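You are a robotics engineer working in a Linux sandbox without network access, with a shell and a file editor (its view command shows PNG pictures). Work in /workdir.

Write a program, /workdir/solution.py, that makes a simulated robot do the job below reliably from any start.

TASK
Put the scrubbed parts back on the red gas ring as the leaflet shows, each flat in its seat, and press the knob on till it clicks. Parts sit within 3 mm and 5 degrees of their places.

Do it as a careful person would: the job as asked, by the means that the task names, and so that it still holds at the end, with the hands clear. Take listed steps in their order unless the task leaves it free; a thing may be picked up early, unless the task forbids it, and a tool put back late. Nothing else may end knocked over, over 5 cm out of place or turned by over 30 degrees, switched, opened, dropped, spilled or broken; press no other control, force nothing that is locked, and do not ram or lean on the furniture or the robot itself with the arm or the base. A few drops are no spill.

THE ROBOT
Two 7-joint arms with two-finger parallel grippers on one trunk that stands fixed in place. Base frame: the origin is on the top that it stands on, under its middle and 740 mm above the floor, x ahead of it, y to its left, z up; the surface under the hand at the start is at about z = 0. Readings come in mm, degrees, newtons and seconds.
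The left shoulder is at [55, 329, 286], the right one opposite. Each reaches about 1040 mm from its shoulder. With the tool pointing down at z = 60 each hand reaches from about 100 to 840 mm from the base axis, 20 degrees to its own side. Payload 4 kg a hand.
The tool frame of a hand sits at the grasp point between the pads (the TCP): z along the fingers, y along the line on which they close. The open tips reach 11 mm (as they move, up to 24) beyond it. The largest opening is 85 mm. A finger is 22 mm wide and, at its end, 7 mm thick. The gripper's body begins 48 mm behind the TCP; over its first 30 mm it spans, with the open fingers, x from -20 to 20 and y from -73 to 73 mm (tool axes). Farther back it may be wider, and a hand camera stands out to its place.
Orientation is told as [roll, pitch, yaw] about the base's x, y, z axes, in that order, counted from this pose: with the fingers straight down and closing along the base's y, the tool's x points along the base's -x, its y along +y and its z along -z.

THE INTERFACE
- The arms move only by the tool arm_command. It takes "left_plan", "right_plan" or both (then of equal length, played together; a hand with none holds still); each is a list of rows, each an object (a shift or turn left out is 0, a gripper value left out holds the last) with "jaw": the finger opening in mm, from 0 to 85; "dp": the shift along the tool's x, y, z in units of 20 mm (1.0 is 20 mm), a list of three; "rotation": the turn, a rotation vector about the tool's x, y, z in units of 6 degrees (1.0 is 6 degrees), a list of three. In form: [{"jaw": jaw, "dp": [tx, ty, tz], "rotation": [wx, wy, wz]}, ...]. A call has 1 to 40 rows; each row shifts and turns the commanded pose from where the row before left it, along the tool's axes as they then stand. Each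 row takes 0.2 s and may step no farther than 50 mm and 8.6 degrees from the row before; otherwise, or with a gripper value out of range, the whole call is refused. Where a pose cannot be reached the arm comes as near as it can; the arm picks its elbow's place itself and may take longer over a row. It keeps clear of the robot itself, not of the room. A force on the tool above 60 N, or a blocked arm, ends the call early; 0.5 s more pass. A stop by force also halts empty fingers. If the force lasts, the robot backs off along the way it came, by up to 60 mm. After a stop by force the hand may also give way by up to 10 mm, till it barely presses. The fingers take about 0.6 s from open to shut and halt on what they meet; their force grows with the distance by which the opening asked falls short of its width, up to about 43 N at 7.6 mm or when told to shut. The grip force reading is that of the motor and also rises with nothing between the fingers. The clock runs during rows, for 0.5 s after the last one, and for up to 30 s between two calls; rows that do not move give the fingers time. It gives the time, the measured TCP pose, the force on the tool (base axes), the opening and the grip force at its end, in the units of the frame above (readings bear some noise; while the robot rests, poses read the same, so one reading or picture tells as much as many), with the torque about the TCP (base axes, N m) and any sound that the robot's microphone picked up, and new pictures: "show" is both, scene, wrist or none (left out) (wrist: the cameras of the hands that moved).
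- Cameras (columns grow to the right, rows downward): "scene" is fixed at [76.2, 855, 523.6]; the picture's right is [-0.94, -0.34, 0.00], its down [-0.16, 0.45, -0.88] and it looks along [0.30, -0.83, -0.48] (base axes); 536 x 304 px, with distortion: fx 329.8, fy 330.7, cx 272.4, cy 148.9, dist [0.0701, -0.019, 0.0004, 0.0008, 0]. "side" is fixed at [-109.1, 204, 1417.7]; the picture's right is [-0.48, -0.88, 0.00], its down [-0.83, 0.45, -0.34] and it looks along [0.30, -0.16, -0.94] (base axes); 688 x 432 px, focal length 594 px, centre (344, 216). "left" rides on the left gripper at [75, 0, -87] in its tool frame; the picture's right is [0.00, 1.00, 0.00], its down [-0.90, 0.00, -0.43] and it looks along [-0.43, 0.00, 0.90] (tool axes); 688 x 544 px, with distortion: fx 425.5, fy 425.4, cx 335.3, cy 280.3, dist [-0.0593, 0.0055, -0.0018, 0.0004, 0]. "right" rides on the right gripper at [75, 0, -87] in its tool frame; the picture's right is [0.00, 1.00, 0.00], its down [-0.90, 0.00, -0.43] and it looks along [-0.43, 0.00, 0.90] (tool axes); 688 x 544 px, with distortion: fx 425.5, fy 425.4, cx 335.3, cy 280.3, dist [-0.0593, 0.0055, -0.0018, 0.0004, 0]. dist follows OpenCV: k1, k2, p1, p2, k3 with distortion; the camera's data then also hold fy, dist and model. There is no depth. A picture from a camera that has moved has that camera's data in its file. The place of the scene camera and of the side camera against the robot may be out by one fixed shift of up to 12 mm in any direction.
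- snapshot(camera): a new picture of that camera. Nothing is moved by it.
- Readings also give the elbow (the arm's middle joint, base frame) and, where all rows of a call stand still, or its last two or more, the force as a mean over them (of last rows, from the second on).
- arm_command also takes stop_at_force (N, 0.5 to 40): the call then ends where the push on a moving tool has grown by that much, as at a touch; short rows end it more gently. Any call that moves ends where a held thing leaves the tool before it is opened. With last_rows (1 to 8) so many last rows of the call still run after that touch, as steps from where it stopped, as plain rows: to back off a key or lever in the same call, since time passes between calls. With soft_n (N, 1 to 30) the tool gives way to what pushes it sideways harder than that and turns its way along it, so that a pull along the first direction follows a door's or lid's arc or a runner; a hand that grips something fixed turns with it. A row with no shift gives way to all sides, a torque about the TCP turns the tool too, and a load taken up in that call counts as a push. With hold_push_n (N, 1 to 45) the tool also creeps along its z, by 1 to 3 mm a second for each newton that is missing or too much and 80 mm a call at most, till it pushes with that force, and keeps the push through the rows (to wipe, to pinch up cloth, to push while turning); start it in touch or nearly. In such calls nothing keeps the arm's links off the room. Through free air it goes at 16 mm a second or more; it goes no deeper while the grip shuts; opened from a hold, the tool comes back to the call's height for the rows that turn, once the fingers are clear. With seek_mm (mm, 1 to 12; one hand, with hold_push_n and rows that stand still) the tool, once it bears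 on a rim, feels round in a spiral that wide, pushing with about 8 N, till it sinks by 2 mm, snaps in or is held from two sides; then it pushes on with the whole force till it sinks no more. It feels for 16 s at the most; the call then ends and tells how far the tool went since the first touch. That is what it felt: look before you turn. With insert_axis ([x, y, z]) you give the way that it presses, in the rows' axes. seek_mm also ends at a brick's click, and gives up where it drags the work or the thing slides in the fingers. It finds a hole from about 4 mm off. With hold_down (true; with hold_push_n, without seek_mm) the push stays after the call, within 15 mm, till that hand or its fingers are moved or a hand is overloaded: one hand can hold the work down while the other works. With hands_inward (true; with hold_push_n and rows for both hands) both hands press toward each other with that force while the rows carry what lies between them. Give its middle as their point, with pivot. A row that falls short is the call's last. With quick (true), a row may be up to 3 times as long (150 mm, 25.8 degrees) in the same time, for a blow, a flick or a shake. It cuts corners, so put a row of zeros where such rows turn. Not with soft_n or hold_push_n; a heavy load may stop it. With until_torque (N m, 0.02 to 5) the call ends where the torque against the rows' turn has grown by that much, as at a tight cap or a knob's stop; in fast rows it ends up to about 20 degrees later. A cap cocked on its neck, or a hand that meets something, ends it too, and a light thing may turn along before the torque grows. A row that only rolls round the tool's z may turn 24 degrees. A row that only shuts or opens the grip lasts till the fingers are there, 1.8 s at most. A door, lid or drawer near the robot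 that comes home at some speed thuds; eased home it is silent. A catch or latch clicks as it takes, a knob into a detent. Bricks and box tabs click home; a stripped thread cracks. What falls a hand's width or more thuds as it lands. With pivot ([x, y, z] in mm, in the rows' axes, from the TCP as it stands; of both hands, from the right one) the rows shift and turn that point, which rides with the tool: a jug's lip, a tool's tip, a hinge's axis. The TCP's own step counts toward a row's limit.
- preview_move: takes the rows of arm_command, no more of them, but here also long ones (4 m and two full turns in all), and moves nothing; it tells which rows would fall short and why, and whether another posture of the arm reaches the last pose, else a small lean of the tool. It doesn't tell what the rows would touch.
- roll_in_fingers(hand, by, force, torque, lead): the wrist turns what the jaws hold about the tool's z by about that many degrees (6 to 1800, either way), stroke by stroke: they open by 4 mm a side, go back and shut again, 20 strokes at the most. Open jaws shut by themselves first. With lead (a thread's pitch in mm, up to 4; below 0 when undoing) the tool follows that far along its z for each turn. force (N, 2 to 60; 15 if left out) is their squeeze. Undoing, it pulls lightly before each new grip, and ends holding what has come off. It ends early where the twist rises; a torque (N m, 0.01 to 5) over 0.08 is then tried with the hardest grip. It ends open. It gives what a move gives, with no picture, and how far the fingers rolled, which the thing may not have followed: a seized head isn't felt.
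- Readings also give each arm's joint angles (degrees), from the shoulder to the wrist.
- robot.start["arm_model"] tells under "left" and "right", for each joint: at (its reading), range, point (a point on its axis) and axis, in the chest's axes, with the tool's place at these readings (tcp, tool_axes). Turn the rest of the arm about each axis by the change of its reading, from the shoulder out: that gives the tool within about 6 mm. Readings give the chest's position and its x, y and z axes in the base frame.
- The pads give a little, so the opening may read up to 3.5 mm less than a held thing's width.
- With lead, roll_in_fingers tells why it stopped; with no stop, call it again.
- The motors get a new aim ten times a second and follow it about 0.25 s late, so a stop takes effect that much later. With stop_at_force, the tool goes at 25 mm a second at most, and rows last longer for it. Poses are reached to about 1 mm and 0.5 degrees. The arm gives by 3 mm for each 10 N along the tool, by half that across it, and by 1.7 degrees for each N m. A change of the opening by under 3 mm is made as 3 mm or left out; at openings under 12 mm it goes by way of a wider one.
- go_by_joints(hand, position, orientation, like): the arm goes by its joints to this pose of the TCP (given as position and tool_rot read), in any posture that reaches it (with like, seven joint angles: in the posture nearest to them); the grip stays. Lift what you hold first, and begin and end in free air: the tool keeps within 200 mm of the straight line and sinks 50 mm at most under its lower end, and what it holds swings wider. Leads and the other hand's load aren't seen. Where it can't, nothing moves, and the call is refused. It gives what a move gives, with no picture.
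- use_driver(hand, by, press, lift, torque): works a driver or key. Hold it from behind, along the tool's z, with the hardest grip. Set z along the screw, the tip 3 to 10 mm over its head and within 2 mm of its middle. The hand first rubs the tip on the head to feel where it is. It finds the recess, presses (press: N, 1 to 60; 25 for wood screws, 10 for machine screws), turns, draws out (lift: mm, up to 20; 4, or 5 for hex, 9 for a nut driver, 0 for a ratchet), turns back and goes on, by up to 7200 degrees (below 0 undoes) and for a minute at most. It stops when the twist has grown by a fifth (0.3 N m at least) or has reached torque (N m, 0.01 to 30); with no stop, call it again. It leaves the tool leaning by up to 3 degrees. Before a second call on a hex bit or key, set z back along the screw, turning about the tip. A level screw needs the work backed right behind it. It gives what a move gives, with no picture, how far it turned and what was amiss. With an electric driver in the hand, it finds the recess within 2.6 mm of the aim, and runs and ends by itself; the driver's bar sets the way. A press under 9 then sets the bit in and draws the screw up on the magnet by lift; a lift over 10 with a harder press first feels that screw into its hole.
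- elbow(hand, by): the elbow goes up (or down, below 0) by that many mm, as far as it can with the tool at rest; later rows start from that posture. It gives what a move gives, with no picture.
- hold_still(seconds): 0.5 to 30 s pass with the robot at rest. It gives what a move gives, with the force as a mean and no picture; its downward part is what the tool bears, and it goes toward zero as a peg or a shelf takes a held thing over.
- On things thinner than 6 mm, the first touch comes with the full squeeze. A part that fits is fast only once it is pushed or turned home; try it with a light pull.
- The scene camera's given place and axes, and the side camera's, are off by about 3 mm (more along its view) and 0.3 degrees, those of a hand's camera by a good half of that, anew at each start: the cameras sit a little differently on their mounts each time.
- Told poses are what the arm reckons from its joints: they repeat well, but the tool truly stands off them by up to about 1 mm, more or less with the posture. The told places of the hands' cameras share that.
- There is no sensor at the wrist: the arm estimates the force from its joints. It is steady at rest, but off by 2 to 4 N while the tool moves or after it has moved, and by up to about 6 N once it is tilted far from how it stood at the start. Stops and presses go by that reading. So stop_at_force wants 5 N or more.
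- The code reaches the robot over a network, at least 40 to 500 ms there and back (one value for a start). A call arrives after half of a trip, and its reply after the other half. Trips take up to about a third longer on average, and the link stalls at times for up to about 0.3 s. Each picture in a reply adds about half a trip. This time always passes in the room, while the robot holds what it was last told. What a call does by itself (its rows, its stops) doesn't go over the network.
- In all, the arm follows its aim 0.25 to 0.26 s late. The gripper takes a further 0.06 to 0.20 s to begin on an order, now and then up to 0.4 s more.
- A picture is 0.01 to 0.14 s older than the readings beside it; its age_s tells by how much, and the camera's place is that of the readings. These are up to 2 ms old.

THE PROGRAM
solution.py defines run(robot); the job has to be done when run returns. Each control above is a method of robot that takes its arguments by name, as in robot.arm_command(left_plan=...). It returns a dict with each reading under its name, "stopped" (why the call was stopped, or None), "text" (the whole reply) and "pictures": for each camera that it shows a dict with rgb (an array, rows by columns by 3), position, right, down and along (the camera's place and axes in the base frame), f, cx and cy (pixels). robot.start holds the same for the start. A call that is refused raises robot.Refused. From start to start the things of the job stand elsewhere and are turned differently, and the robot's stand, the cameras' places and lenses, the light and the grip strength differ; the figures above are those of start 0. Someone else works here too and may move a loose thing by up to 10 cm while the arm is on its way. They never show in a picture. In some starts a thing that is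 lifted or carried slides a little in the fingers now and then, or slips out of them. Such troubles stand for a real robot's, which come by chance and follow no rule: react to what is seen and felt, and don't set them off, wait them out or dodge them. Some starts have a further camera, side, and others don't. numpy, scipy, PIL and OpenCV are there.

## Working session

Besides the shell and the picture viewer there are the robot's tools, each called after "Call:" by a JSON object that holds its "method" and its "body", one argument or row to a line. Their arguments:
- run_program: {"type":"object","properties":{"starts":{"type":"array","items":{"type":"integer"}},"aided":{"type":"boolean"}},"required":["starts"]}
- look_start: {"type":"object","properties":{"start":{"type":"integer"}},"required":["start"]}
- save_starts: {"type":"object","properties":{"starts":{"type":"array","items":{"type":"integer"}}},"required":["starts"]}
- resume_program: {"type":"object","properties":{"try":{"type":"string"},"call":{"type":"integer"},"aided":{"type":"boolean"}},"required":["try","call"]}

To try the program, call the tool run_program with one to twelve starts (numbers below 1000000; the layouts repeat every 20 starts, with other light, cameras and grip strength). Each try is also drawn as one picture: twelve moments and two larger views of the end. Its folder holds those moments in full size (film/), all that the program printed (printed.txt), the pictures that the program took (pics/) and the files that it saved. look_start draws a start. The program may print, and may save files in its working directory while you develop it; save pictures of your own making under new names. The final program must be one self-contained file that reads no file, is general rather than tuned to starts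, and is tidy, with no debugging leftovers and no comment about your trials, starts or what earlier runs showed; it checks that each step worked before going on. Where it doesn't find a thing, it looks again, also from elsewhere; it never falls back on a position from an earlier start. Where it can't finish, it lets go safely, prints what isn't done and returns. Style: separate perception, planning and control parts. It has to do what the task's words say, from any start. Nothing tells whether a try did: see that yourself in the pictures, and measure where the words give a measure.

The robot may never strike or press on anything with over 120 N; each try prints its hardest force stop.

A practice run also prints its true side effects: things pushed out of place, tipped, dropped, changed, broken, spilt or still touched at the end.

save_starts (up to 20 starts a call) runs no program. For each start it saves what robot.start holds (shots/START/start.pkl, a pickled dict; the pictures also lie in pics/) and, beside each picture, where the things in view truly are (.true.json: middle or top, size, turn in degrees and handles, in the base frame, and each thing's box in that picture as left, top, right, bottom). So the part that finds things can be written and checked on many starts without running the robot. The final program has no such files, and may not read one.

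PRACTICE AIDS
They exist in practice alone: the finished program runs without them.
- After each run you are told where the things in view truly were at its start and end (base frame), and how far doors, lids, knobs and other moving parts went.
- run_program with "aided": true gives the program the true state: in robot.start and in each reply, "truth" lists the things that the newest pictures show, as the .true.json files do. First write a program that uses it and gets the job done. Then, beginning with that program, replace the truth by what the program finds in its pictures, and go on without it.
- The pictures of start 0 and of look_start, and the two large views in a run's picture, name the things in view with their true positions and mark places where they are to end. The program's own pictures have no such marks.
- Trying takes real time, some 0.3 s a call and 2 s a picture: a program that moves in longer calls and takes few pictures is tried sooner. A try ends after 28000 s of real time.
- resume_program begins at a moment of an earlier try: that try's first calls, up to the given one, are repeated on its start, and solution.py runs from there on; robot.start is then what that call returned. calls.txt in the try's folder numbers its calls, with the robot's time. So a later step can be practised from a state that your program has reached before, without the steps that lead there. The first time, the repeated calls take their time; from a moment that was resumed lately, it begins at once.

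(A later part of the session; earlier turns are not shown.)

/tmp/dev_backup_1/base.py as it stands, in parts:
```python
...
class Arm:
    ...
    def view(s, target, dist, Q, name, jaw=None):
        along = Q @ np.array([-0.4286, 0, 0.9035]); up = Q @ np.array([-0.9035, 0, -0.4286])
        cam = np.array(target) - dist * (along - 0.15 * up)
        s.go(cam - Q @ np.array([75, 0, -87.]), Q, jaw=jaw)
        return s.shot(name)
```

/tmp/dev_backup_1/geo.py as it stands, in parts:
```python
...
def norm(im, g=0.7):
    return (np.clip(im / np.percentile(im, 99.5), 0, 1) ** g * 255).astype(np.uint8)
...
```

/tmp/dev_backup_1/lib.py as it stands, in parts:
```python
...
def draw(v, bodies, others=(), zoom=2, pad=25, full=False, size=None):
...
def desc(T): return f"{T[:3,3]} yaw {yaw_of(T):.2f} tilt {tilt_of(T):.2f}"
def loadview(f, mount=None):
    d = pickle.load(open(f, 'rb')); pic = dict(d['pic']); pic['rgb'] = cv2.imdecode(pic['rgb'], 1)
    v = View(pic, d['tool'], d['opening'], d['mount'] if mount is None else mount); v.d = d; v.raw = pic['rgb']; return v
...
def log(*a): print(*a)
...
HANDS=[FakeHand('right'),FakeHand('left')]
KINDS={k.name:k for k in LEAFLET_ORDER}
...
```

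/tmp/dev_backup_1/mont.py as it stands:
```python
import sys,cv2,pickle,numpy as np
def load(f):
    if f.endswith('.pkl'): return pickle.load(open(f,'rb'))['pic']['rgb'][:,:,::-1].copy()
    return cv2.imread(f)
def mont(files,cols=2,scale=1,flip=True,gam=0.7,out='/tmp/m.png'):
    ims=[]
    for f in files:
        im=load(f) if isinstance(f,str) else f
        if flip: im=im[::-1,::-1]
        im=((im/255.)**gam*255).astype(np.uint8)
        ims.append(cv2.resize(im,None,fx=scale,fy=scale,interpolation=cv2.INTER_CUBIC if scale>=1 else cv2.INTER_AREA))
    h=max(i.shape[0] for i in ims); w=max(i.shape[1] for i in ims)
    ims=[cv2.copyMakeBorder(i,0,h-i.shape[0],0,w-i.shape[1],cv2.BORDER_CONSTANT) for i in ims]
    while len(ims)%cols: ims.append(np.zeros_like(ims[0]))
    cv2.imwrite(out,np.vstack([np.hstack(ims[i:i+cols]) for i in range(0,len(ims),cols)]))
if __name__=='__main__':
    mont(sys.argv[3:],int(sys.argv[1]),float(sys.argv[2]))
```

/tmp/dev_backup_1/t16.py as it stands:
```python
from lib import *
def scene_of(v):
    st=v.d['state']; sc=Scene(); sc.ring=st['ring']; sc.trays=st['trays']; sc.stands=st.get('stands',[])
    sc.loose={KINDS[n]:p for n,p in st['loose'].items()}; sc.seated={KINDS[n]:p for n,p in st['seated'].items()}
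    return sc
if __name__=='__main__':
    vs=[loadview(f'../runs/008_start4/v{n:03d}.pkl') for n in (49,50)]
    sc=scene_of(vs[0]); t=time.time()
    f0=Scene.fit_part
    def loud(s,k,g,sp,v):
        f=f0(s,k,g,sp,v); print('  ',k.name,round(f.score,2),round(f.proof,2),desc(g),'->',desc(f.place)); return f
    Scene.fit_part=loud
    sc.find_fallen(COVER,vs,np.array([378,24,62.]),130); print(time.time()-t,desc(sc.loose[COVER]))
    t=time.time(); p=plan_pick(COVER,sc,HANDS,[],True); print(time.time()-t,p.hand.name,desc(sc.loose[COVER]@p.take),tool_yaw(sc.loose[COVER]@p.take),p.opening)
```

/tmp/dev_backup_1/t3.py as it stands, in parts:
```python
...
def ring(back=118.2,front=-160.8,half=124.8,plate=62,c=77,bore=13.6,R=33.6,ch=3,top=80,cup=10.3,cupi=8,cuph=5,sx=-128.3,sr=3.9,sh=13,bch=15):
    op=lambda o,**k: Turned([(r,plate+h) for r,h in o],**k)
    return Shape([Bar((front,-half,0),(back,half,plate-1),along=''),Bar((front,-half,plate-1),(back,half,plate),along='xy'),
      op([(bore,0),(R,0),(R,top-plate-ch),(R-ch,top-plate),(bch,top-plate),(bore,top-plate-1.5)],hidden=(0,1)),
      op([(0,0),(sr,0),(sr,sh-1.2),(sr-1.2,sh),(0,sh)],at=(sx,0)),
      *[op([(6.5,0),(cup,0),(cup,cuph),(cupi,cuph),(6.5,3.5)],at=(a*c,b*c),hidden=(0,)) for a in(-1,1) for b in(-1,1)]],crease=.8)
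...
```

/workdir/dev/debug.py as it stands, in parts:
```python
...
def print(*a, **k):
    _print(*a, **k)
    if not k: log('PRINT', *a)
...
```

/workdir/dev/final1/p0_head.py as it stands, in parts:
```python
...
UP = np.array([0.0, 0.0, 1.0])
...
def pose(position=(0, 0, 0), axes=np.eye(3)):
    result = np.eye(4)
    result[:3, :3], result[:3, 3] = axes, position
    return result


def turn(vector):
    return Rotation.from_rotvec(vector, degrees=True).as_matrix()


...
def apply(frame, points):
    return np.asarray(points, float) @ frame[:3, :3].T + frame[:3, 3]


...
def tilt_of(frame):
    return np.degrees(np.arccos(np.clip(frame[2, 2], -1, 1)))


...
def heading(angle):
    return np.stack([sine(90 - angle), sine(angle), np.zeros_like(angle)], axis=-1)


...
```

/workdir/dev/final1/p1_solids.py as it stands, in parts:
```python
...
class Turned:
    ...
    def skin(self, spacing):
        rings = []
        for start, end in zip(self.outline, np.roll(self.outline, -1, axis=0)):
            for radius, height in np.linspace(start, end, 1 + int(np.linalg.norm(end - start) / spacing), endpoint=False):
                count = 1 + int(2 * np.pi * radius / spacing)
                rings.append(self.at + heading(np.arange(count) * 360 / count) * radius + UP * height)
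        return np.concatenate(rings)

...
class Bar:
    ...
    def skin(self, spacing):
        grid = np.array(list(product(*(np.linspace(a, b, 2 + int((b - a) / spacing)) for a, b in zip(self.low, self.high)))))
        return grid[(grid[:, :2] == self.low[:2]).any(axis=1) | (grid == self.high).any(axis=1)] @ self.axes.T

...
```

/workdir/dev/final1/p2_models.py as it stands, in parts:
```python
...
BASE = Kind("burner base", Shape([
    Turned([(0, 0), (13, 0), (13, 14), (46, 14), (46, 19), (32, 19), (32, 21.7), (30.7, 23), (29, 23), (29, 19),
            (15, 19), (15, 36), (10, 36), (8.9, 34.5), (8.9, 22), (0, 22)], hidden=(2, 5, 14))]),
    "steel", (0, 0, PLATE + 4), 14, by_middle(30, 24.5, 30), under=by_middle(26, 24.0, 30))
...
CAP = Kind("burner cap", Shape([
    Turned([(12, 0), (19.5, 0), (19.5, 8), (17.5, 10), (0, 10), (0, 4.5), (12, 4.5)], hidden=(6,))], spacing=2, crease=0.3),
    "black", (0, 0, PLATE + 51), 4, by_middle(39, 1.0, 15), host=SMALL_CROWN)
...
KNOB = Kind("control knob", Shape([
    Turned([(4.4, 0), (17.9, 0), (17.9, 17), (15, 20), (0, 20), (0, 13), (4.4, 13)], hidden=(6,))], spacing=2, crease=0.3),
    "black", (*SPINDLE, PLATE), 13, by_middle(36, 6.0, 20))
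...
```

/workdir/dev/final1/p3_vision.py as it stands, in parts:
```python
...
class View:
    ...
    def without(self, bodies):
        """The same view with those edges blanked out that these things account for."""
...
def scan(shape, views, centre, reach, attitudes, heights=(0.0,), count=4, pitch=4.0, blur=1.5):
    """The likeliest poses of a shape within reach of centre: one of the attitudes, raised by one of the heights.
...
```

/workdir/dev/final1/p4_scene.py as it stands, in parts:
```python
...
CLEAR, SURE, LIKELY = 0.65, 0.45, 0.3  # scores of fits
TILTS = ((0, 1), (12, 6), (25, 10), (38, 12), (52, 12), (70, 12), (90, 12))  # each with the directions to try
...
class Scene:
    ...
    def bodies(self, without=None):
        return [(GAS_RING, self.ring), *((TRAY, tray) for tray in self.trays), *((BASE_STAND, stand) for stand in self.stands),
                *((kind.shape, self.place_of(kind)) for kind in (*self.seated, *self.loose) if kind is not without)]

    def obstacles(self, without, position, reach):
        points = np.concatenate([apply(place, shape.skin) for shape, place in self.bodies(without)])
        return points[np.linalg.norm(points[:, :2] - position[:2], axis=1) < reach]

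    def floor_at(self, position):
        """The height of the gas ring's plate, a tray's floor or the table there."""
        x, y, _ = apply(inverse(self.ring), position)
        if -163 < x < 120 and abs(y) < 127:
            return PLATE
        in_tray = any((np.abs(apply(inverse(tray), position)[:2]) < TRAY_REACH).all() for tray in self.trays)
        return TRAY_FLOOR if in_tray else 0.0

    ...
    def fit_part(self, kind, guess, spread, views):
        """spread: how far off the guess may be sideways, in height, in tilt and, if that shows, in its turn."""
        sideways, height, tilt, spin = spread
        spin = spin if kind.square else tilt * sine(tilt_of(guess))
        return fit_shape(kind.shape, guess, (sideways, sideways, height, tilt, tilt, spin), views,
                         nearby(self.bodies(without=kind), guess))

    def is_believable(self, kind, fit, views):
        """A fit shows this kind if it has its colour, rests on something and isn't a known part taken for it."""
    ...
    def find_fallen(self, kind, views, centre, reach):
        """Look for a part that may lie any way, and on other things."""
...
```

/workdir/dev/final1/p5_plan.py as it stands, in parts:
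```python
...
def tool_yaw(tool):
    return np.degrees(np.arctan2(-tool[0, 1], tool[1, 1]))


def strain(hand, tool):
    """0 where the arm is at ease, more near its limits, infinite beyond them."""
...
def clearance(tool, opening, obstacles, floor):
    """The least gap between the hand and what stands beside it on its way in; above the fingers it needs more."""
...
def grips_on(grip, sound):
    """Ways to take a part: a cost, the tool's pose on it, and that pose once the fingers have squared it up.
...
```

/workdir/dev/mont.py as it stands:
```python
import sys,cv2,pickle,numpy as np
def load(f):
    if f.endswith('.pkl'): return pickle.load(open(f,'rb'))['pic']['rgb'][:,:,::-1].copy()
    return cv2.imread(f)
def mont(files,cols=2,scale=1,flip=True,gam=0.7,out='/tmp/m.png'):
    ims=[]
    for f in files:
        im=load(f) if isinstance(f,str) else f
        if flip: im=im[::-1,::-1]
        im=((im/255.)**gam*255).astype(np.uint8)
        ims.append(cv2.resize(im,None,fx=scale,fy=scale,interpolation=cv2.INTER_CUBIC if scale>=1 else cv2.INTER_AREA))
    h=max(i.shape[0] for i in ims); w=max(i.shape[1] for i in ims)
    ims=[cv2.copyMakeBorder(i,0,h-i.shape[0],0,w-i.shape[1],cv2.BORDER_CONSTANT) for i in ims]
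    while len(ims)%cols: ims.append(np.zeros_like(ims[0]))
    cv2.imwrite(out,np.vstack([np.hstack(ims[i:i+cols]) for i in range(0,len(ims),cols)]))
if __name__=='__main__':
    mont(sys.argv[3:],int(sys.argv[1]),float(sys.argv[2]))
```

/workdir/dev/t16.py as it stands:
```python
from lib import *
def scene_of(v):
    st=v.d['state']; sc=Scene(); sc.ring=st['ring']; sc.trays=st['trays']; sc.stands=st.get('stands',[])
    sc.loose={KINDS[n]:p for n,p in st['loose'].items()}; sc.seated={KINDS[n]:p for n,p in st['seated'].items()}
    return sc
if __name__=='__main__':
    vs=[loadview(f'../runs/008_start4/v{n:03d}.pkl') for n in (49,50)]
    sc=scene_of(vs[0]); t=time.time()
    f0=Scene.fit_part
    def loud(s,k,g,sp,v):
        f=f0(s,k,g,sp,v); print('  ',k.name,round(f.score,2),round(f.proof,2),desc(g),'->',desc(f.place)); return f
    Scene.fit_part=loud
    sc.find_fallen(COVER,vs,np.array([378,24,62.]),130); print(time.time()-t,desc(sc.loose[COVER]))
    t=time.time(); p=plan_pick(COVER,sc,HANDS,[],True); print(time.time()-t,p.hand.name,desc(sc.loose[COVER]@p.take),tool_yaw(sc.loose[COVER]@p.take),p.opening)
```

```bash
cd /workdir/dev; cat > t27.py <<'E'
from lib import *
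from t16 import scene_of
v=loadview('../runs/018_start43/v030.pkl'); sc=scene_of(v); kind=BASE
place=sc.loose[BASE]; print(desc(place), place[:3,2])
grip=kind.grip
own = kind.shape.skin[kind.shape.skin[:, 2] > grip.floor - 0.4]
obs=sc.obstacles(kind, place[:3, 3], kind.radius + 120)
around = np.vstack([obs, apply(place, own)])
floor = min(sc.floor_at(place[:3, 3]), apply(place, kind.shape.skin)[:, 2].min())
rows=[]
for lean,take,sq in grips_on(grip,False):
    tool=place@take
    if 180-tilt_of(tool)<30:
        s=strain(HANDS[1],tool); wrist=tool[:3,3]-310*tool[:3,2]-HANDS[1].shoulder
        rows.append((round(180-tilt_of(tool)),round(tool_yaw(tool)),round(lean,1),s,round(np.linalg.norm(wrist)),round(np.degrees(np.arctan2(wrist[1],wrist[0]))),clearance(tool,36,obs,floor),clearance(tool,36,apply(place,own),floor)))
for r in sorted(rows)[:60]: print(r)
E
python3 t27.py; grep -n "unwind\|shoulder" ../runs/018_start43/log.txt | head -3; sed -n 137,160p ../runs/018_start43/log.txt | grep "^  \[[lr]" | cut -c1-220
```

```text
[243.59 242.17  26.58] yaw 1.79 tilt 46.06 [-0.69  0.21  0.69]
(2, -35, 19.2, inf, 209, -24, np.float64(45.0), np.float64(3.103471823803515))
(2, -25, 15.8, inf, 197, -23, np.float64(45.0), np.float64(2.7233377816880875))
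(2, 145, 22.9, inf, 209, -24, np.float64(45.0), np.float64(3.103471823803458))
(2, 155, 19.6, inf, 197, -23, np.float64(45.0), np.float64(2.7233377816880306))
(3, -14, 12.5, inf, 193, -22, np.float64(45.0), np.float64(3.001423916240981))
(3, -4, 15.8, inf, 196, -21, np.float64(45.0), np.float64(2.8361795313736025))
(3, 166, 16.2, inf, 193, -22, np.float64(45.0), np.float64(3.001423916240981))
(3, 176, 19.6, inf, 196, -21, np.float64(45.0), np.float64(2.8361795313736025))
(5, -174, 22.9, inf, 206, -18, np.float64(45.0), np.float64(2.4796051468614166))
(5, 6, 19.2, inf, 206, -18, np.float64(45.0), np.float64(2.47960514686136))
(7, -14, 15.8, inf, 206, -40, np.float64(35.85726974079302), np.float64(2.997950085249329))
(7, -4, 19.2, inf, 216, -38, np.float64(39.03266119557441), np.float64(2.2781155643431776))
(7, 166, 19.6, inf, 206, -40, np.float64(35.857269740792965), np.float64(2.997950085249329))
(7, 176, 22.9, inf, 216, -38, np.float64(39.032661195574434), np.float64(2.278115564343149))
(8, -25, 12.5, inf, 203, -41, np.float64(34.27918077075232), np.float64(3.0227772535002373))
(8, 155, 16.2, inf, 203, -41, np.float64(34.27918077075238), np.float64(3.022777253500294))
(9, -36, 15.8, inf, 207, -42, np.float64(40.68306403005756), np.float64(2.823936087135646))
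(9, 144, 19.6, inf, 207, -42, np.float64(40.68306403005755), np.float64(2.823936087135646))
(10, -46, 19.2, inf, 219, -43, np.float64(45.0), np.float64(2.2601879368585656))
(10, 134, 22.9, inf, 219, -43, np.float64(45.0), np.float64(2.260187936858568))
(11, -168, 14.2, inf, 149, -37, np.float64(45.0), np.float64(2.3435394005806245))
(11, -51, 11.7, inf, 150, -39, np.float64(45.0), np.float64(2.2594562855208102))
(11, 12, 11.7, inf, 149, -37, np.float64(45.0), np.float64(2.343539400580596))
(11, 129, 14.2, inf, 150, -39, np.float64(45.0), np.float64(2.2594562855208125))
(12, -40, 11.7, inf, 141, -14, np.float64(45.0), np.float64(2.465977594696415))
(12, -25, 19.2, inf, 202, -4, np.float64(45.0), np.float64(2.74949481050794))
(12, 140, 14.2, inf, 141, -14, np.float64(45.0), np.float64(2.465977594696362))
(12, 155, 22.9, inf, 202, -4, np.float64(45.0), np.float64(2.74949481050794))
(13, -157, 14.2, inf, 140, -12, np.float64(45.0), np.float64(2.5402572823128367))
(13, -15, 15.8, inf, 190, -2, np.float64(45.0), np.float64(2.744497098473971))
(13, -4, 12.5, inf, 187, -1, np.float64(45.0), np.float64(3.0512326048999228))
(13, 23, 11.7, inf, 140, -12, np.float64(45.0), np.float64(2.540257282312851))
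(13, 165, 19.6, inf, 190, -2, np.float64(45.0), np.float64(2.744497098474028))
(13, 176, 16.2, inf, 187, -1, np.float64(45.0), np.float64(3.051232604899951))
(14, -173, 19.6, inf, 190, 0, np.float64(45.0), np.float64(2.744497098474028))
(14, 7, 15.8, inf, 190, 0, np.float64(45.0), np.float64(2.744497098474028))
(15, -179, 14.2, inf, 161, -58, np.float64(36.59691925411501), np.float64(2.227899030999596))
(15, -38, 8.3, inf, 131, -46, np.float64(45.0), np.float64(2.6265520641839544))
(15, -28, 8.3, inf, 121, -20, np.float64(45.0), np.float64(2.6141394434775975))
(15, -1, 8.3, inf, 127, -38, np.float64(45.0), np.float64(2.800065180268632))
(15, 1, 11.7, inf, 161, -58, np.float64(36.59691925411504), np.float64(2.227899030999541))
(15, 142, 10.8, inf, 131, -46, np.float64(45.0), np.float64(2.6265520641839544))
(15, 152, 10.8, inf, 121, -20, np.float64(45.0), np.float64(2.614139443477484))
(15, 179, 10.8, inf, 127, -38, np.float64(45.0), np.float64(2.800065180268689))
(16, -162, 22.9, inf, 201, 2, np.float64(45.0), np.float64(2.74949481050794))
(16, -14, 5.0, inf, 117, -30, np.float64(45.0), np.float64(3.0014239162410377))
(16, 18, 19.2, inf, 201, 2, np.float64(45.0), np.float64(2.74949481050794))
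(16, 166, 7.5, inf, 117, -30, np.float64(45.0), np.float64(3.001423916240981))
(17, -170, 10.8, inf, 119, -10, np.float64(45.0), np.float64(2.672068765712339))
(17, -63, 11.7, inf, 163, -59, np.float64(45.0), np.float64(2.2392640213151354))
(17, -25, 5.0, inf, 128, -54, np.float64(38.71792353399327), np.float64(3.0227772535002373))
(17, -14, 19.2, inf, 228, -55, np.float64(26.770282689631024), np.float64(2.286569577264249))
(17, -12, 8.3, inf, 140, -59, np.float64(37.68629703096661), np.float64(2.6895389066507813))
(17, 10, 8.3, inf, 119, -10, np.float64(45.0), np.float64(2.672068765712339))
(17, 117, 14.2, inf, 163, -59, np.float64(45.0), np.float64(2.2392640213151327))
(17, 155, 7.5, inf, 128, -54, np.float64(38.71792353399324), np.float64(3.0227772535002373))
(17, 166, 22.9, inf, 228, -55, np.float64(26.77028268963105), np.float64(2.2865695772642005))
(17, 168, 10.8, inf, 140, -59, np.float64(37.68629703096663), np.float64(2.6895389066507813))
(18, -25, 15.8, inf, 218, -57, np.float64(26.34668898471018), np.float64(2.7846370311439044))
(18, 155, 19.6, inf, 218, -57, np.float64(26.346688984710195), np.float64(2.784637031143904))
  [l t=150.2 [288.2, 282.0, 222.2] [-0.4, 20.2, 44.7] err [0.5, 0.9, 0.1, -0.4, -0.1, -0.2] F [-0.9, -3.2, 2.2] jaw 84.8 0.1 J [-42, 11, -42, 119, -8, 67, 139]   ]
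  [l t=151.2 [288.2, 281.8, 222.2] [-0.4, 20.2, 44.6] err [0.0, -0.2, 0.0, 0.0, -0.0, -0.1] F [-1.0, -3.2, 2.1] jaw 84.8 0.1 J [-42, 11, -42, 119, -8, 67, 139]   ]
  [l t=154.7 [261.7, 183.5, 222.0] [-0.2, -10.2, 105.2] err [0.4, 0.1, -0.2, 0.2, -0.1, 0.2] F [-0.2, -0.5, 2.1] jaw 84.8 0.0 J [1, 8, -46, 119, 12, 65, 22]   ]
  [l t=155.6 [262.2, 183.3, 221.9] [-0.1, -10.2, 105.2] err [0.5, -0.2, -0.1, -0.0, 0.1, 0.0] F [-0.2, -0.3, 2.2] jaw 84.8 0.1 J [1, 8, -46, 119, 12, 65, 22]   ]
  [l t=158.1 [296.4, 210.5, 222.0] [0.0, -10.2, 149.9] err [-0.3, -0.0, -0.2, 0.1, 0.2, -0.1] F [-0.6, -0.4, 1.2] jaw 84.8 0.0 J [-3, 11, -35, 115, 6, 67, -5]   ]
  [l t=159.0 [296.3, 210.4, 222.2] [-0.1, -10.2, 149.9] err [-0.1, -0.1, 0.2, 0.1, -0.0, -0.0] F [-0.7, -0.3, 1.1] jaw 84.8 0.1 J [-3, 11, -35, 115, 6, 67, -5]   ]
```

```bash
cd /workdir/dev; cat > t28.py <<'E'
from lib import *
from t16 import scene_of
import sys
def episode(run, first, kind):
    vs=[loadview(f'../runs/{run}/v{n:03d}.pkl') for n in range(first,first+3)]
    sc=scene_of(vs[0]); tr=vs[0].d['truth']; tr=tr['things'] if isinstance(tr,dict) else tr
    t=[x for x in tr if x['name']==kind.name][0]; print(t)
    rests=[v.without(sc.bodies(kind)) for v in vs]
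    out=[]
    for d in range(0,360,30):
        R=turn(heading(d)*t['tilt']); g=pose(np.array(t['centre'])-R[:,2]*kind.height/2,R)
        for name,V in (('rest',rests),('all',vs)):
            f=sc.fit_part(kind,g,(1.5,1.5,4,4),V); out.append((f.merit,name,d,f))
    for m,name,d,f in sorted(out,key=lambda o:-o[0])[:6]:
        print(name,d,round(f.score,2),round(f.proof,2),round(m),desc(f.place),[round(sc.fit_part(kind,f.place,(.1,.1,.1,.1),[v]).score,2) for v in vs], sc.is_believable(kind,f,vs))
    f=max(out,key=lambda o:o[0])[3]
    return [draw(v,[(kind.shape,f.place)],sc.bodies(kind),zoom=4,size=330,pad=15) for v in vs]
ims=episode('018_start42',53,CAP)+episode('018_start37',98,KNOB)
ims=[cv2.resize(i,(330,330)) for i in ims]
cv2.imwrite('/tmp/m.png',np.vstack([np.hstack(ims[:3]),np.hstack(ims[3:])]))
E
python3 t28.py
```

```text
{'name': 'burner cap', 'centre': [395.0, 94.0, 117.0], 'size': [39.0, 39.0, 10.0], 'yaw': -92.0, 'tilt': 27, 'foot_top_z': [102.0, 132.0]}
all 330 0.6 0.55 62 [396.03  96.67 113.45] yaw -0.89 tilt 28.07 [np.float64(0.55), np.float64(0.64), np.float64(0.65)] True
all 0 0.6 0.55 62 [395.96  96.67 113.45] yaw 1.04 tilt 27.85 [np.float64(0.54), np.float64(0.63), np.float64(0.66)] True
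all 300 0.5 0.47 38 [396.36  96.6  112.91] yaw -2.08 tilt 25.74 [np.float64(0.37), np.float64(0.62), np.float64(0.57)] True
rest 330 0.58 0.48 28 [396.07  96.58 113.44] yaw -0.85 tilt 27.49 [np.float64(0.54), np.float64(0.64), np.float64(0.66)] True
rest 0 0.58 0.47 28 [395.83  96.52 113.42] yaw 0.89 tilt 26.65 [np.float64(0.52), np.float64(0.64), np.float64(0.64)] True
all 30 0.43 0.4 20 [395.23  96.94 112.28] yaw 0.45 tilt 22.65 [np.float64(0.23), np.float64(0.56), np.float64(0.5)] True
{'name': 'control knob', 'centre': [242.0, 191.0, 19.0], 'size': [36.0, 36.0, 20.0], 'yaw': 120.0, 'tilt': 120, 'foot_top_z': [-5.0, 42.0]}
rest 0 0.61 0.44 46 [241.76 199.59  24.27] yaw 13.31 tilt 120.49 [np.float64(0.55), np.float64(0.58), np.float64(0.71)] True
all 0 0.6 0.44 45 [241.75 199.59  24.28] yaw 13.34 tilt 120.49 [np.float64(0.55), np.float64(0.58), np.float64(0.71)] True
all 30 0.35 0.27 1 [241.22 198.4   21.69] yaw -7.06 tilt 118.59 [np.float64(0.29), np.float64(0.42), np.float64(0.38)] True
rest 30 0.35 0.27 0 [241.32 198.45  21.74] yaw -10.58 tilt 119.21 [np.float64(0.31), np.float64(0.43), np.float64(0.35)] True
rest 330 0.31 0.28 -7 [243.78 199.3   25.35] yaw -6.96 tilt 124.95 [np.float64(0.24), np.float64(0.35), np.float64(0.39)] True
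all 330 0.31 0.28 -7 [243.86 199.32  25.19] yaw -7.53 tilt 124.36 [np.float64(0.23), np.float64(0.35), np.float64(0.39)] True
```

View /tmp/m.png

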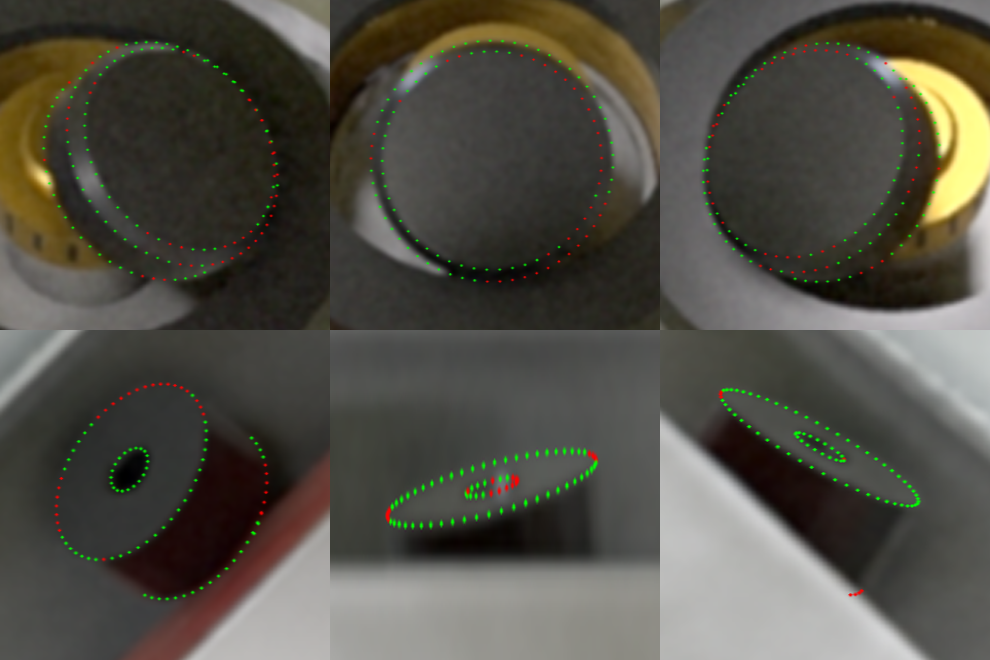

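```bash
cd /workdir/dev; nproc; cat > t29.py <<'E'
from lib import *
from t16 import scene_of
import sys, re
from multiprocessing import Pool
cv2.setNumThreads(1)
def episodes():
    for f in sorted(glob.glob('../runs/01[3-9]_*/log.txt')+glob.glob('../runs/0[2-9]*/log.txt')):
        L=open(f).read().split('\n')
        for i,l in enumerate(L):
            if l.startswith('== search'):
                ns=[]
                for m in L[i+1:]:
                    if m.startswith('=='): break
                    g=re.match(r'  \[view (\d+)',m)
                    if g: ns.append(int(g[1]))
                if len(ns)>=3: yield f.split('/')[2], ns, l[10:]
def one(e):
    run,ns,name=e; kind=KINDS[name]
    vs=[loadview(f'../runs/{run}/v{n:03d}.pkl') for n in ns[:3]]
    sc=scene_of(vs[0]); tr=vs[0].d['truth']; tr=tr['things'] if isinstance(tr,dict) else tr
    t=[x for v in vs for x in (v.d['truth']['things'] if isinstance(v.d['truth'],dict) else v.d['truth']) if x['name']==name]
    last=vs[0].d['state']['last_seen'].get(name, sc.ring[:3,3])
    centre=np.array([*last[:2], sc.floor_at(last)])
    t0=time.process_time(); sc.find_fallen(kind,vs,centre,130); dt=time.process_time()-t0
    if kind in sc.loose:
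        p=sc.loose[kind]; mid=apply(p,UP*kind.height/2); err=np.linalg.norm(mid-t[0]['centre']) if t else 999
        res='ok' if err<4 and abs(tilt_of(p)-t[0]['tilt'])<8 else f'WRONG {np.round(mid)} tilt {tilt_of(p):.0f}'
    else: res='NONE'
    return f"{run} v{ns[0]} n={len(ns)} {name}: {res} true {t and (t[0]['centre'],t[0]['tilt'])} off {t and round(np.linalg.norm(t[0]['centre'][:2]-last[:2]))} {dt:.0f}s"
if __name__=='__main__':
    es=list(episodes())
    if len(sys.argv)>1: es=[e for e in es if any(a in f'{e[0]}/v{e[1][0]}' for a in sys.argv[1:])]
    with Pool(os.cpu_count()) as p:
        for r in p.imap(one,es): print(r,flush=True)
E
export OMP_NUM_THREADS=1 OPENBLAS_NUM_THREADS=1; time python3 t29.py > /tmp/r0.txt; grep -c ok /tmp/r0.txt; cat /tmp/r0.txt | cut -c1-150
```

```text
2
Still running in the background as job /tmp/bash_jobs.1000/8b72be053e8d (pid 7462).
```

```bash
grep -c ok /tmp/r0.txt; cat /tmp/r0.txt | cut -c1-150
```

```text
90
013_start20 v36 n=3 cover ring: ok true ([355.0, -132.0, 44.0], 58) off 6 33s
013_start20 v56 n=3 burner cap: ok true ([382.0, 163.0, 5.0], 180) off 23 29s
013_start20 v85 n=6 pot trivet: NONE true ([361.0, 282.0, 12.0], 180) off 150 176s
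013_start21 v36 n=3 cover ring: ok true ([389.0, -181.0, 17.0], 15) off 125 2s
013_start21 v56 n=3 burner cap: ok true ([398.0, 160.0, 5.0], 180) off 11 28s
013_start21 v79 n=3 pan support: ok true ([413.0, -282.0, 42.0], 0) off 11 4s
013_start22 v18 n=3 drip dish: ok true ([394.0, 401.0, 11.0], 0) off 42 2s
013_start22 v26 n=3 drip dish: ok true ([387.0, 404.0, 11.0], 0) off 8 2s
013_start22 v40 n=3 burner base: ok true ([310.0, 265.0, 21.0], 17) off 21 2s
013_start22 v60 n=3 cover ring: ok true ([336.0, -92.0, 19.0], 12) off 5 2s
013_start22 v89 n=3 pan support: ok true ([392.0, -273.0, 88.0], 93) off 61 167s
013_start22 v121 n=3 cover ring: ok true ([281.0, -156.0, 9.0], 0) off 33 2s
013_start22 v141 n=3 burner cap: ok true ([366.0, -148.0, 9.0], 0) off 47 2s
013_start22 v169 n=3 pan support: ok true ([392.0, -236.0, 42.0], 0) off 24 5s
013_start22 v212 n=3 burner base: ok true ([521.0, -255.0, 22.0], 0) off 14 26s
013_start22 v218 n=3 drip dish: ok true ([385.0, 88.0, 84.0], 8) off 24 2s
013_start22 v247 n=3 small crown: ok true ([394.0, 368.0, 17.0], 0) off 22 1s
013_start23 v36 n=3 cover ring: ok true ([337.0, -9.0, 98.0], 38) off 12 34s
013_start23 v56 n=3 burner cap: ok true ([403.0, 387.0, 9.0], 0) off 2 1s
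013_start23 v70 n=3 pan support: ok true ([458.0, -284.0, 47.0], 4) off 11 13s
013_start24 v42 n=3 small crown: ok true ([444.0, 221.0, 17.0], 0) off 1 2s
013_start24 v68 n=3 pot trivet: ok true ([346.0, 320.0, 12.0], 0) off 32 3s
013_start24 v82 n=3 control knob: ok true ([378.0, 369.0, 14.0], 0) off 3 1s
013_start25 v30 n=3 large crown: ok true ([282.0, -210.0, 19.0], 8) off 5 2s
013_start25 v38 n=3 large crown: ok true ([317.0, -133.0, 46.0], 63) off 12 34s
013_start25 v60 n=3 cover ring: ok true ([319.0, -183.0, 26.0], 26) off 20 2s
013_start25 v86 n=3 pan support: ok true ([391.0, -25.0, 109.0], 6) off 5 22s
013_start26 v36 n=3 cover ring: ok true ([374.0, 10.0, 104.0], 0) off 3 31s
013_start26 v50 n=3 burner cap: ok true ([390.0, 293.0, 9.0], 0) off 7 1s
013_start26 v58 n=3 burner cap: ok true ([388.0, 295.0, 9.0], 0) off 3 1s
013_start26 v84 n=3 control knob: ok true ([332.0, 336.0, 14.0], 0) off 1 1s
013_start27 v24 n=3 burner base: ok true ([345.0, 147.0, 83.0], 4) off 17 1s
013_start27 v38 n=3 large crown: ok true ([281.0, -179.0, 13.0], 0) off 15 1s
013_start27 v64 n=3 burner cap: ok true ([367.0, 324.0, 9.0], 180) off 66 1s
016_start22 v67 n=3 pot trivet: ok true ([267.0, 481.0, 12.0], 0) off 6 2s
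016_start25 v75 n=3 pan support: ok true ([315.0, -387.0, 40.0], 1) off 22 4s
016_start25 v83 n=3 pan support: ok true ([313.0, -393.0, 40.0], 1) off 9 4s
017_start28 v32 n=3 large crown: ok true ([266.0, -273.0, 13.0], 0) off 13 1s
017_start28 v61 n=3 burner cap: ok true ([384.0, 195.0, 14.0], 16) off 5 29s
017_start28 v83 n=3 pot trivet: ok true ([332.0, 221.0, 14.0], 3) off 14 178s
017_start28 v98 n=3 control knob: ok true ([358.0, 414.0, 14.0], 0) off 23 8s
017_start29 v18 n=3 drip dish: ok true ([379.0, 185.0, 44.0], 25) off 69 2s
017_start29 v33 n=3 burner base: ok true ([293.0, 157.0, 36.0], 48) off 33 25s
017_start29 v78 n=3 pan support: ok true ([444.0, -307.0, 42.0], 0) off 10 5s
017_start29 v91 n=3 pan support: ok true ([402.0, -314.0, 42.0], 0) off 12 5s
017_start29 v158 n=3 control knob: ok true ([316.0, 221.0, 14.0], 0) off 0 2s
017_start30 v18 n=3 drip dish: ok true ([418.0, 370.0, 11.0], 0) off 21 2s
017_start30 v33 n=3 burner base: ok true ([365.0, 127.0, 98.0], 0) off 1 26s
017_start30 v62 n=6 small crown: NONE true ([429.0, 317.0, 18.0], 44) off 23 29s
017_start30 v73 n=3 small crown: ok true ([432.0, 312.0, 18.0], 44) off 6 5s
017_start31 v25 n=3 burner base: ok true ([320.0, 108.0, 80.0], 0) off 21 26s
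017_start31 v40 n=3 large crown: ok true ([286.0, -138.0, 45.0], 60) off 2 31s
017_start31 v77 n=3 burner cap: ok true ([390.0, 316.0, 9.0], 0) off 2 12s
017_start32 v37 n=3 burner base: ok true ([199.0, 315.0, 22.0], 0) off 11 1s
017_start32 v95 n=3 pot trivet: ok true ([270.0, 358.0, 12.0], 0) off 33 3s
017_start32 v110 n=3 control knob: ok true ([294.0, 440.0, 14.0], 0) off 7 1s
017_start33 v25 n=3 burner base: ok true ([265.0, 300.0, 22.0], 0) off 3 25s
017_start33 v40 n=3 large crown: ok true ([244.0, -204.0, 13.0], 0) off 4 23s
017_start33 v69 n=3 burner cap: ok true ([396.0, 209.0, 5.0], 0) off 6 28s
017_start34 v25 n=3 burner base: ok true ([268.0, 256.0, 22.0], 0) off 20 1s
017_start34 v47 n=3 cover ring: ok true ([328.0, -225.0, 32.0], 29) off 9 2s
017_start34 v90 n=3 control knob: ok true ([355.0, 396.0, 14.0], 0) off 7 1s
017_start35 v26 n=3 burner base: ok true ([398.0, 19.0, 84.0], 0) off 1 1s
017_start35 v34 n=3 large crown: ok true ([349.0, -156.0, 18.0], 164) off 44 2s
017_start35 v72 n=3 burner cap: ok true ([419.0, 378.0, 9.0], 0) off 1 1s
017_start35 v94 n=3 pot trivet: ok true ([304.0, 401.0, 14.0], 3) off 48 2s
018_start36 v25 n=3 burner base: ok true ([232.0, 264.0, 31.0], 32) off 11 24s
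018_start36 v54 n=3 small crown: ok true ([493.0, 408.0, 17.0], 0) off 4 1s
018_start36 v69 n=3 burner cap: ok true ([425.0, 158.0, 5.0], 180) off 52 27s
018_start37 v18 n=3 drip dish: ok true ([391.0, 332.0, 11.0], 0) off 10 1s
018_start37 v69 n=3 burner cap: ok true ([376.0, 429.0, 9.0], 0) off 5 1s
018_start37 v98 n=33 control knob: NONE true ([242.0, 191.0, 19.0], 120) off 35 34s
018_start38 v18 n=3 drip dish: ok true ([365.0, 385.0, 11.0], 0) off 15 1s
018_start38 v26 n=3 drip dish: ok true ([357.0, 391.0, 11.0], 0) off 10 1s
018_start38 v70 n=3 small crown: ok true ([335.0, 167.0, 78.0], 47) off 15 8s
018_start38 v85 n=3 burner cap: ok true ([364.0, 489.0, 9.0], 0) off 2 1s
018_start39 v25 n=3 burner base: ok true ([273.0, 222.0, 26.0], 25) off 14 24s
018_start39 v61 n=3 burner cap: ok true ([393.0, 279.0, 9.0], 0) off 5 1s
018_start39 v90 n=3 control knob: ok true ([340.0, 330.0, 14.0], 0) off 4 1s
018_start40 v18 n=3 drip dish: ok true ([389.0, 55.0, 83.0], 8) off 5 1s
018_start40 v33 n=3 burner base: ok true ([300.0, 176.0, 28.0], 27) off 6 4s
018_start40 v90 n=3 control knob: ok true ([322.0, 364.0, 14.0], 0) off 23 1s
018_start41 v18 n=3 drip dish: ok true ([417.0, 267.0, 16.0], 4) off 8 1s
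018_start41 v54 n=3 small crown: ok true ([444.0, 259.0, 17.0], 0) off 1 1s
018_start41 v69 n=3 burner cap: ok true ([399.0, 391.0, 9.0], 0) off 1 1s
018_start42 v53 n=9 burner cap: NONE true ([395.0, 94.0, 117.0], 27) off 17 27s
018_start43 v25 n=3 burner base: ok true ([231.0, 246.0, 39.0], 46) off 16 23s
018_start45 v25 n=3 burner base: ok true ([285.0, 222.0, 22.0], 0) off 4 1s
018_start45 v61 n=3 burner cap: ok true ([419.0, 402.0, 9.0], 0) off 2 1s
018_start45 v76 n=3 pan support: ok true ([426.0, -302.0, 42.0], 0) off 5 4s
018_start48 v18 n=3 drip dish: ok true ([382.0, 10.0, 69.0], 0) off 2 24s
018_start48 v26 n=3 burner base: ok true ([345.0, 54.0, 83.0], 3) off 14 25s
018_start48 v41 n=3 large crown: ok true ([310.0, -182.0, 21.0], 15) off 15 30s
018_start48 v82 n=3 pan support: ok true ([329.0, -407.0, 40.0], 1) off 25 172s
```

```bash
cd /workdir/dev; cat > t30.py <<'E'
from lib import *
from t16 import scene_of
import sys
from multiprocessing import Pool
cv2.setNumThreads(1)
def trial(a):
    (run,first,name),(reach,pitch,blur,count,spread,blank)=a
    kind=KINDS[name]; views=[loadview(f'../runs/{run}/v{n:03d}.pkl') for n in range(first,first+3)]
    self=scene_of(views[0]); t=[x for v in views for x in (v.d['truth']['things'] if isinstance(v.d['truth'],dict) else v.d['truth']) if x['name']==name][0]
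    last=views[0].d['state']['last_seen'][name]; centre=np.array([*last[:2], self.floor_at(last)]); t0=time.process_time()
    heights = np.arange(0, self.obstacles(kind, centre, 1.3 * reach)[:, 2].max(initial=20), 4.0)
    rests = [view.without(self.bodies(kind)) for view in views]; out=[]
    for tilt, directions in TILTS:
        for attitudes in (ways_to_lie(kind, either, directions) for either in {tilt, 180 - tilt}):
            for guess in scan(kind.shape, rests, centre, reach, attitudes, heights, count=count, pitch=pitch, blur=blur):
                fit = self.fit_part(kind, guess, (3, 3, spread, 10), rests)
                if fit.proof > LIKELY: fit = self.fit_part(kind, fit.place, (1.5, 1.5, 4, 4), rests)
                out.append(fit)
    s=f'{run} {a[1]} {time.process_time()-t0:.0f}s: '
    for f in sorted(out,key=lambda f:-f.merit)[:4]:
        mid=apply(f.place,UP*kind.height/2)
        s+=f'[d{np.linalg.norm(mid-t["centre"]):.0f} t{tilt_of(f.place)-t["tilt"]:.0f} s{f.score:.2f} p{f.proof:.2f} m{f.merit:.0f} {int(self.is_believable(kind,f,views))}] '
    return s
E=[('017_start30',62,'small crown'),('018_start37',98,'control knob'),('018_start42',53,'burner cap')]
O=[(60,4,2.5,4,6,1),(60,2.5,1.5,4,6,1),(60,2.5,1.5,4,10,1),(60,3,2,6,10,1)]
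if __name__=='__main__':
    with Pool(2) as p:
        for r in p.imap(trial,list(product(E,O))): print(r,flush=True)
E
export OMP_NUM_THREADS=1 OPENBLAS_NUM_THREADS=1; time python3 t30.py
```

```text
017_start30 (60, 4, 2.5, 4, 6, 1) 7s: [d4 t27 s0.42 p0.40 m25 0] [d7 t98 s0.43 p0.41 m21 0] [d10 t128 s0.42 p0.39 m20 0] [d7 t-11 s0.40 p0.39 m20 0] 
017_start30 (60, 2.5, 1.5, 4, 6, 1) 12s: [d1 t1 s0.66 p0.59 m111 1] [d1 t1 s0.65 p0.58 m109 1] [d3 t20 s0.42 p0.40 m26 0] [d5 t22 s0.41 p0.40 m23 0] 
017_start30 (60, 2.5, 1.5, 4, 10, 1) 12s: [d1 t1 s0.66 p0.59 m111 1] [d1 t1 s0.65 p0.58 m109 1] [d5 t91 s0.58 p0.53 m63 1] [d3 t27 s0.42 p0.40 m25 0] 
017_start30 (60, 3, 2, 6, 10, 1) 11s: [d1 t1 s0.66 p0.59 m112 1] [d1 t1 s0.65 p0.58 m109 1] [d5 t91 s0.58 p0.53 m63 1] [d3 t19 s0.41 p0.39 m23 0] 
018_start37 (60, 4, 2.5, 4, 6, 1) 8s: [d1 t0 s0.61 p0.44 m45 1] [d20 t-60 s0.55 p0.39 m29 1] [d102 t-10 s0.54 p0.46 m28 0] [d20 t-0 s0.52 p0.36 m27 1] 
018_start37 (60, 2.5, 1.5, 4, 6, 1) 11s: [d20 t-60 s0.55 p0.39 m29 1] [d102 t-10 s0.53 p0.46 m28 0] [d20 t-0 s0.51 p0.35 m26 1] [d102 t-14 s0.50 p0.43 m25 0] 
018_start37 (60, 2.5, 1.5, 4, 10, 1) 11s: [d20 t-60 s0.55 p0.39 m29 1] [d102 t-9 s0.53 p0.46 m28 0] [d20 t-0 s0.51 p0.36 m25 1] [d101 t-12 s0.52 p0.44 m23 0] 
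018_start37 (60, 3, 2, 6, 10, 1) 13s: [d1 t1 s0.61 p0.44 m46 1] [d20 t-60 s0.55 p0.39 m29 1] [d102 t-10 s0.53 p0.45 m27 0] [d102 t-10 s0.53 p0.46 m27 0] 
018_start42 (60, 4, 2.5, 4, 6, 1) 10s: [d1 t-7 s0.43 p0.34 m11 1] [d62 t50 s0.42 p0.30 m11 1] [d62 t50 s0.42 p0.29 m10 1] [d2 t1 s0.42 p0.36 m10 1] 
018_start42 (60, 2.5, 1.5, 4, 6, 1) 17s: [d1 t1 s0.59 p0.48 m28 1] [d1 t0 s0.58 p0.47 m27 1] [d1 t-2 s0.56 p0.48 m27 1] [d62 t50 s0.42 p0.29 m10 1] 
018_start42 (60, 2.5, 1.5, 4, 10, 1) 18s: [d1 t0 s0.59 p0.48 m28 1] [d1 t0 s0.58 p0.48 m28 1] [d1 t0 s0.58 p0.48 m27 1] [d1 t0 s0.58 p0.47 m27 1] 
018_start42 (60, 3, 2, 6, 10, 1) 16s: [d1 t0 s0.59 p0.48 m29 1] [d1 t0 s0.58 p0.48 m28 1] [d1 t0 s0.59 p0.48 m28 1] [d1 t0 s0.58 p0.47 m27 1] 
real	1m24.675s
user	2m27.470s
sys	0m0.325s
```

```bash
cd /workdir; grep "^==\|misfit\|PRINT" runs/018_start38/log.txt | cut -c1-130 | sed -n 1,200p | grep -v "== lift\|== install" | head -90; grep -n "562\.\|56[0-9]\.[0-9]* 23" runs/018_start42/log.txt | cut -c1-160 | tail -4
```

```text
== prepare
== survey right
== survey left
PRINT Setback: INJECTED drop of drip dish at 0.05 tilt 6
== set_down
== search drip dish
== inspect
PRINT Setback: stopped in row 5 (left hand): the held thing left the tool; the commanded pose is now the measured one
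== set_down
== search drip dish
== inspect
== lower drip dish
    misfit drip dish [0.49 0.98 0.  ] [ 0.14 -0.47 -0.28]
== release drip dish
    misfit drip dish [0.55 0.59 0.  ] [ 0.15 -0.53 -0.37]
== lower burner base
    misfit burner base [0.29 0.29 0.  ] [0.06 0.29 0.06]
== release burner base
    misfit burner base [0.25 0.49 0.  ] [0.06 0.24 0.24]
== lower large crown
    misfit large crown [1.35 0.4  0.  ] [ 0.26  1.33 -0.22]
== release large crown
    misfit large crown [1.33 0.31 0.  ] [ 0.03  1.33 -0.17]
== put_aside cover ring
== set_down
== release cover ring
== inspect
    misfit large crown [1.33 0.   0.  ] [0.03 1.33 0.  ]
    misfit large crown [1.24 0.28 0.  ] [0.24 1.21 0.13]
    misfit burner base [0.25 0.   0.  ] [0.06 0.24 0.  ]
    misfit drip dish [0.55 0.   0.  ] [ 0.15 -0.53  0.  ]
    misfit drip dish [1.02 0.23 0.  ] [ 0.16 -1.01  0.09]
== lower cover ring
    misfit cover ring [0.56 0.3  0.  ] [ 0.46  0.32 -0.16]
== release cover ring
    misfit cover ring [0.58 0.41 0.  ] [ 0.46  0.35 -0.15]
PRINT Setback: INJECTED drop of small crown at 0.90 tilt 6
== set_down
== search small crown
== inspect
    misfit cover ring [0.58 0.   0.  ] [0.46 0.35 0.  ]
    misfit cover ring [0.54 0.15 0.  ] [ 0.21 -0.49  0.05]
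    misfit large crown [1.24 0.   0.  ] [0.24 1.21 0.  ]
    misfit burner base [0.25 0.   0.  ] [0.06 0.24 0.  ]
    misfit drip dish [1.02 0.   0.  ] [ 0.16 -1.01  0.  ]
    misfit drip dish [1.12 0.47 0.  ] [0.54 0.99 0.17]
== lower small crown
    misfit small crown [0.79 0.34 0.  ] [0.77 0.18 0.29]
== release small crown
    misfit small crown [0.78 0.33 0.  ] [0.75 0.19 0.29]
PRINT Setback: INJECTED drop of burner cap at 0.05 tilt 18
== set_down
== search burner cap
== inspect
    misfit small crown [0.78 0.   0.  ] [0.75 0.19 0.  ]
    misfit small crown [1.32 0.44 0.  ] [ 1.04  0.81 -0.23]
    misfit cover ring [0.54 0.   0.  ] [ 0.21 -0.49  0.  ]
    misfit cover ring [2.07 0.66 0.  ] [-0.07 -2.07 -0.12]
    misfit large crown [1.24 0.   0.  ] [0.24 1.21 0.  ]
    misfit burner base [0.25 0.   0.  ] [0.06 0.24 0.  ]
    misfit drip dish [1.12 0.   0.  ] [0.54 0.99 0.  ]
    misfit drip dish [1.35 0.51 0.  ] [1.33 0.2  0.03]
== lower burner cap
    misfit burner cap [0.91 0.1  0.  ] [0.88 0.24 0.08]
== release burner cap
    misfit burner cap [0.91 0.46 0.  ] [0.91 0.05 0.26]
== lower pan support
    misfit pan support [0.21 0.79 0.09] [-0.19 -0.08  0.44]
== release pan support
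    misfit pan support [0.24 0.76 0.01] [-0.04 -0.24  0.26]
== lower pot trivet
    misfit pot trivet [0.73 0.05 0.09] [-0.16 -0.71  0.04]
== release pot trivet
    misfit pot trivet [1.01 0.39 0.21] [-0.16 -1.    0.2 ]
== lower control knob
    misfit control knob [0.61 1.93 0.  ] [0.6  0.11 1.8 ]
== release control knob
    misfit control knob [0.59 2.2  0.  ] [0.58 0.05 2.14]
== press_knob left
    misfit control knob [0.31 2.24 0.  ] [0.29 0.12 2.2 ]
    misfit control knob [0.52 1.24 0.  ] [ 0.44 -0.27  1.19]
== inspect
    misfit control knob [0.52 0.   0.  ] [ 0.44 -0.27  0.  ]
    misfit control knob [0.11 0.12 0.  ] [-0.11  0.01  0.08]
    misfit pot trivet [1.01 0.   0.21] [-0.16 -1.    0.  ]
    misfit pot trivet [0.71 0.22 0.14] [ 0.22 -0.67  0.16]
    misfit pan support [0.24 0.   0.01] [-0.04 -0.24  0.  ]
    misfit burner cap [0.91 0.   0.  ] [0.91 0.05 0.  ]
    misfit burner cap [1.02 0.22 0.  ] [ 0.97  0.3  -0.08]
    misfit small crown [1.32 0.   0.  ] [1.04 0.81 0.  ]
513:    fit burner cap 0.58 0.48 54 [567.47 233.93  21.96] yaw 1.20 tilt 97.01 [-0.53 -0.07  2.61  0.   -7.02  1.13]
514:    fit burner cap 0.58 0.48 53 [567.45 233.93  22.07] yaw 1.25 tilt 97.16 [-0.02  0.01  0.12 -0.   -0.14  0.05]
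521:  BOOK burner cap [567.45 233.93  22.07] yaw 1.25 tilt 97.16
522:FOUND burner cap [562. 234.  21.] tilt 97; true ([395.0, 94.0, 117.0], 27)
```

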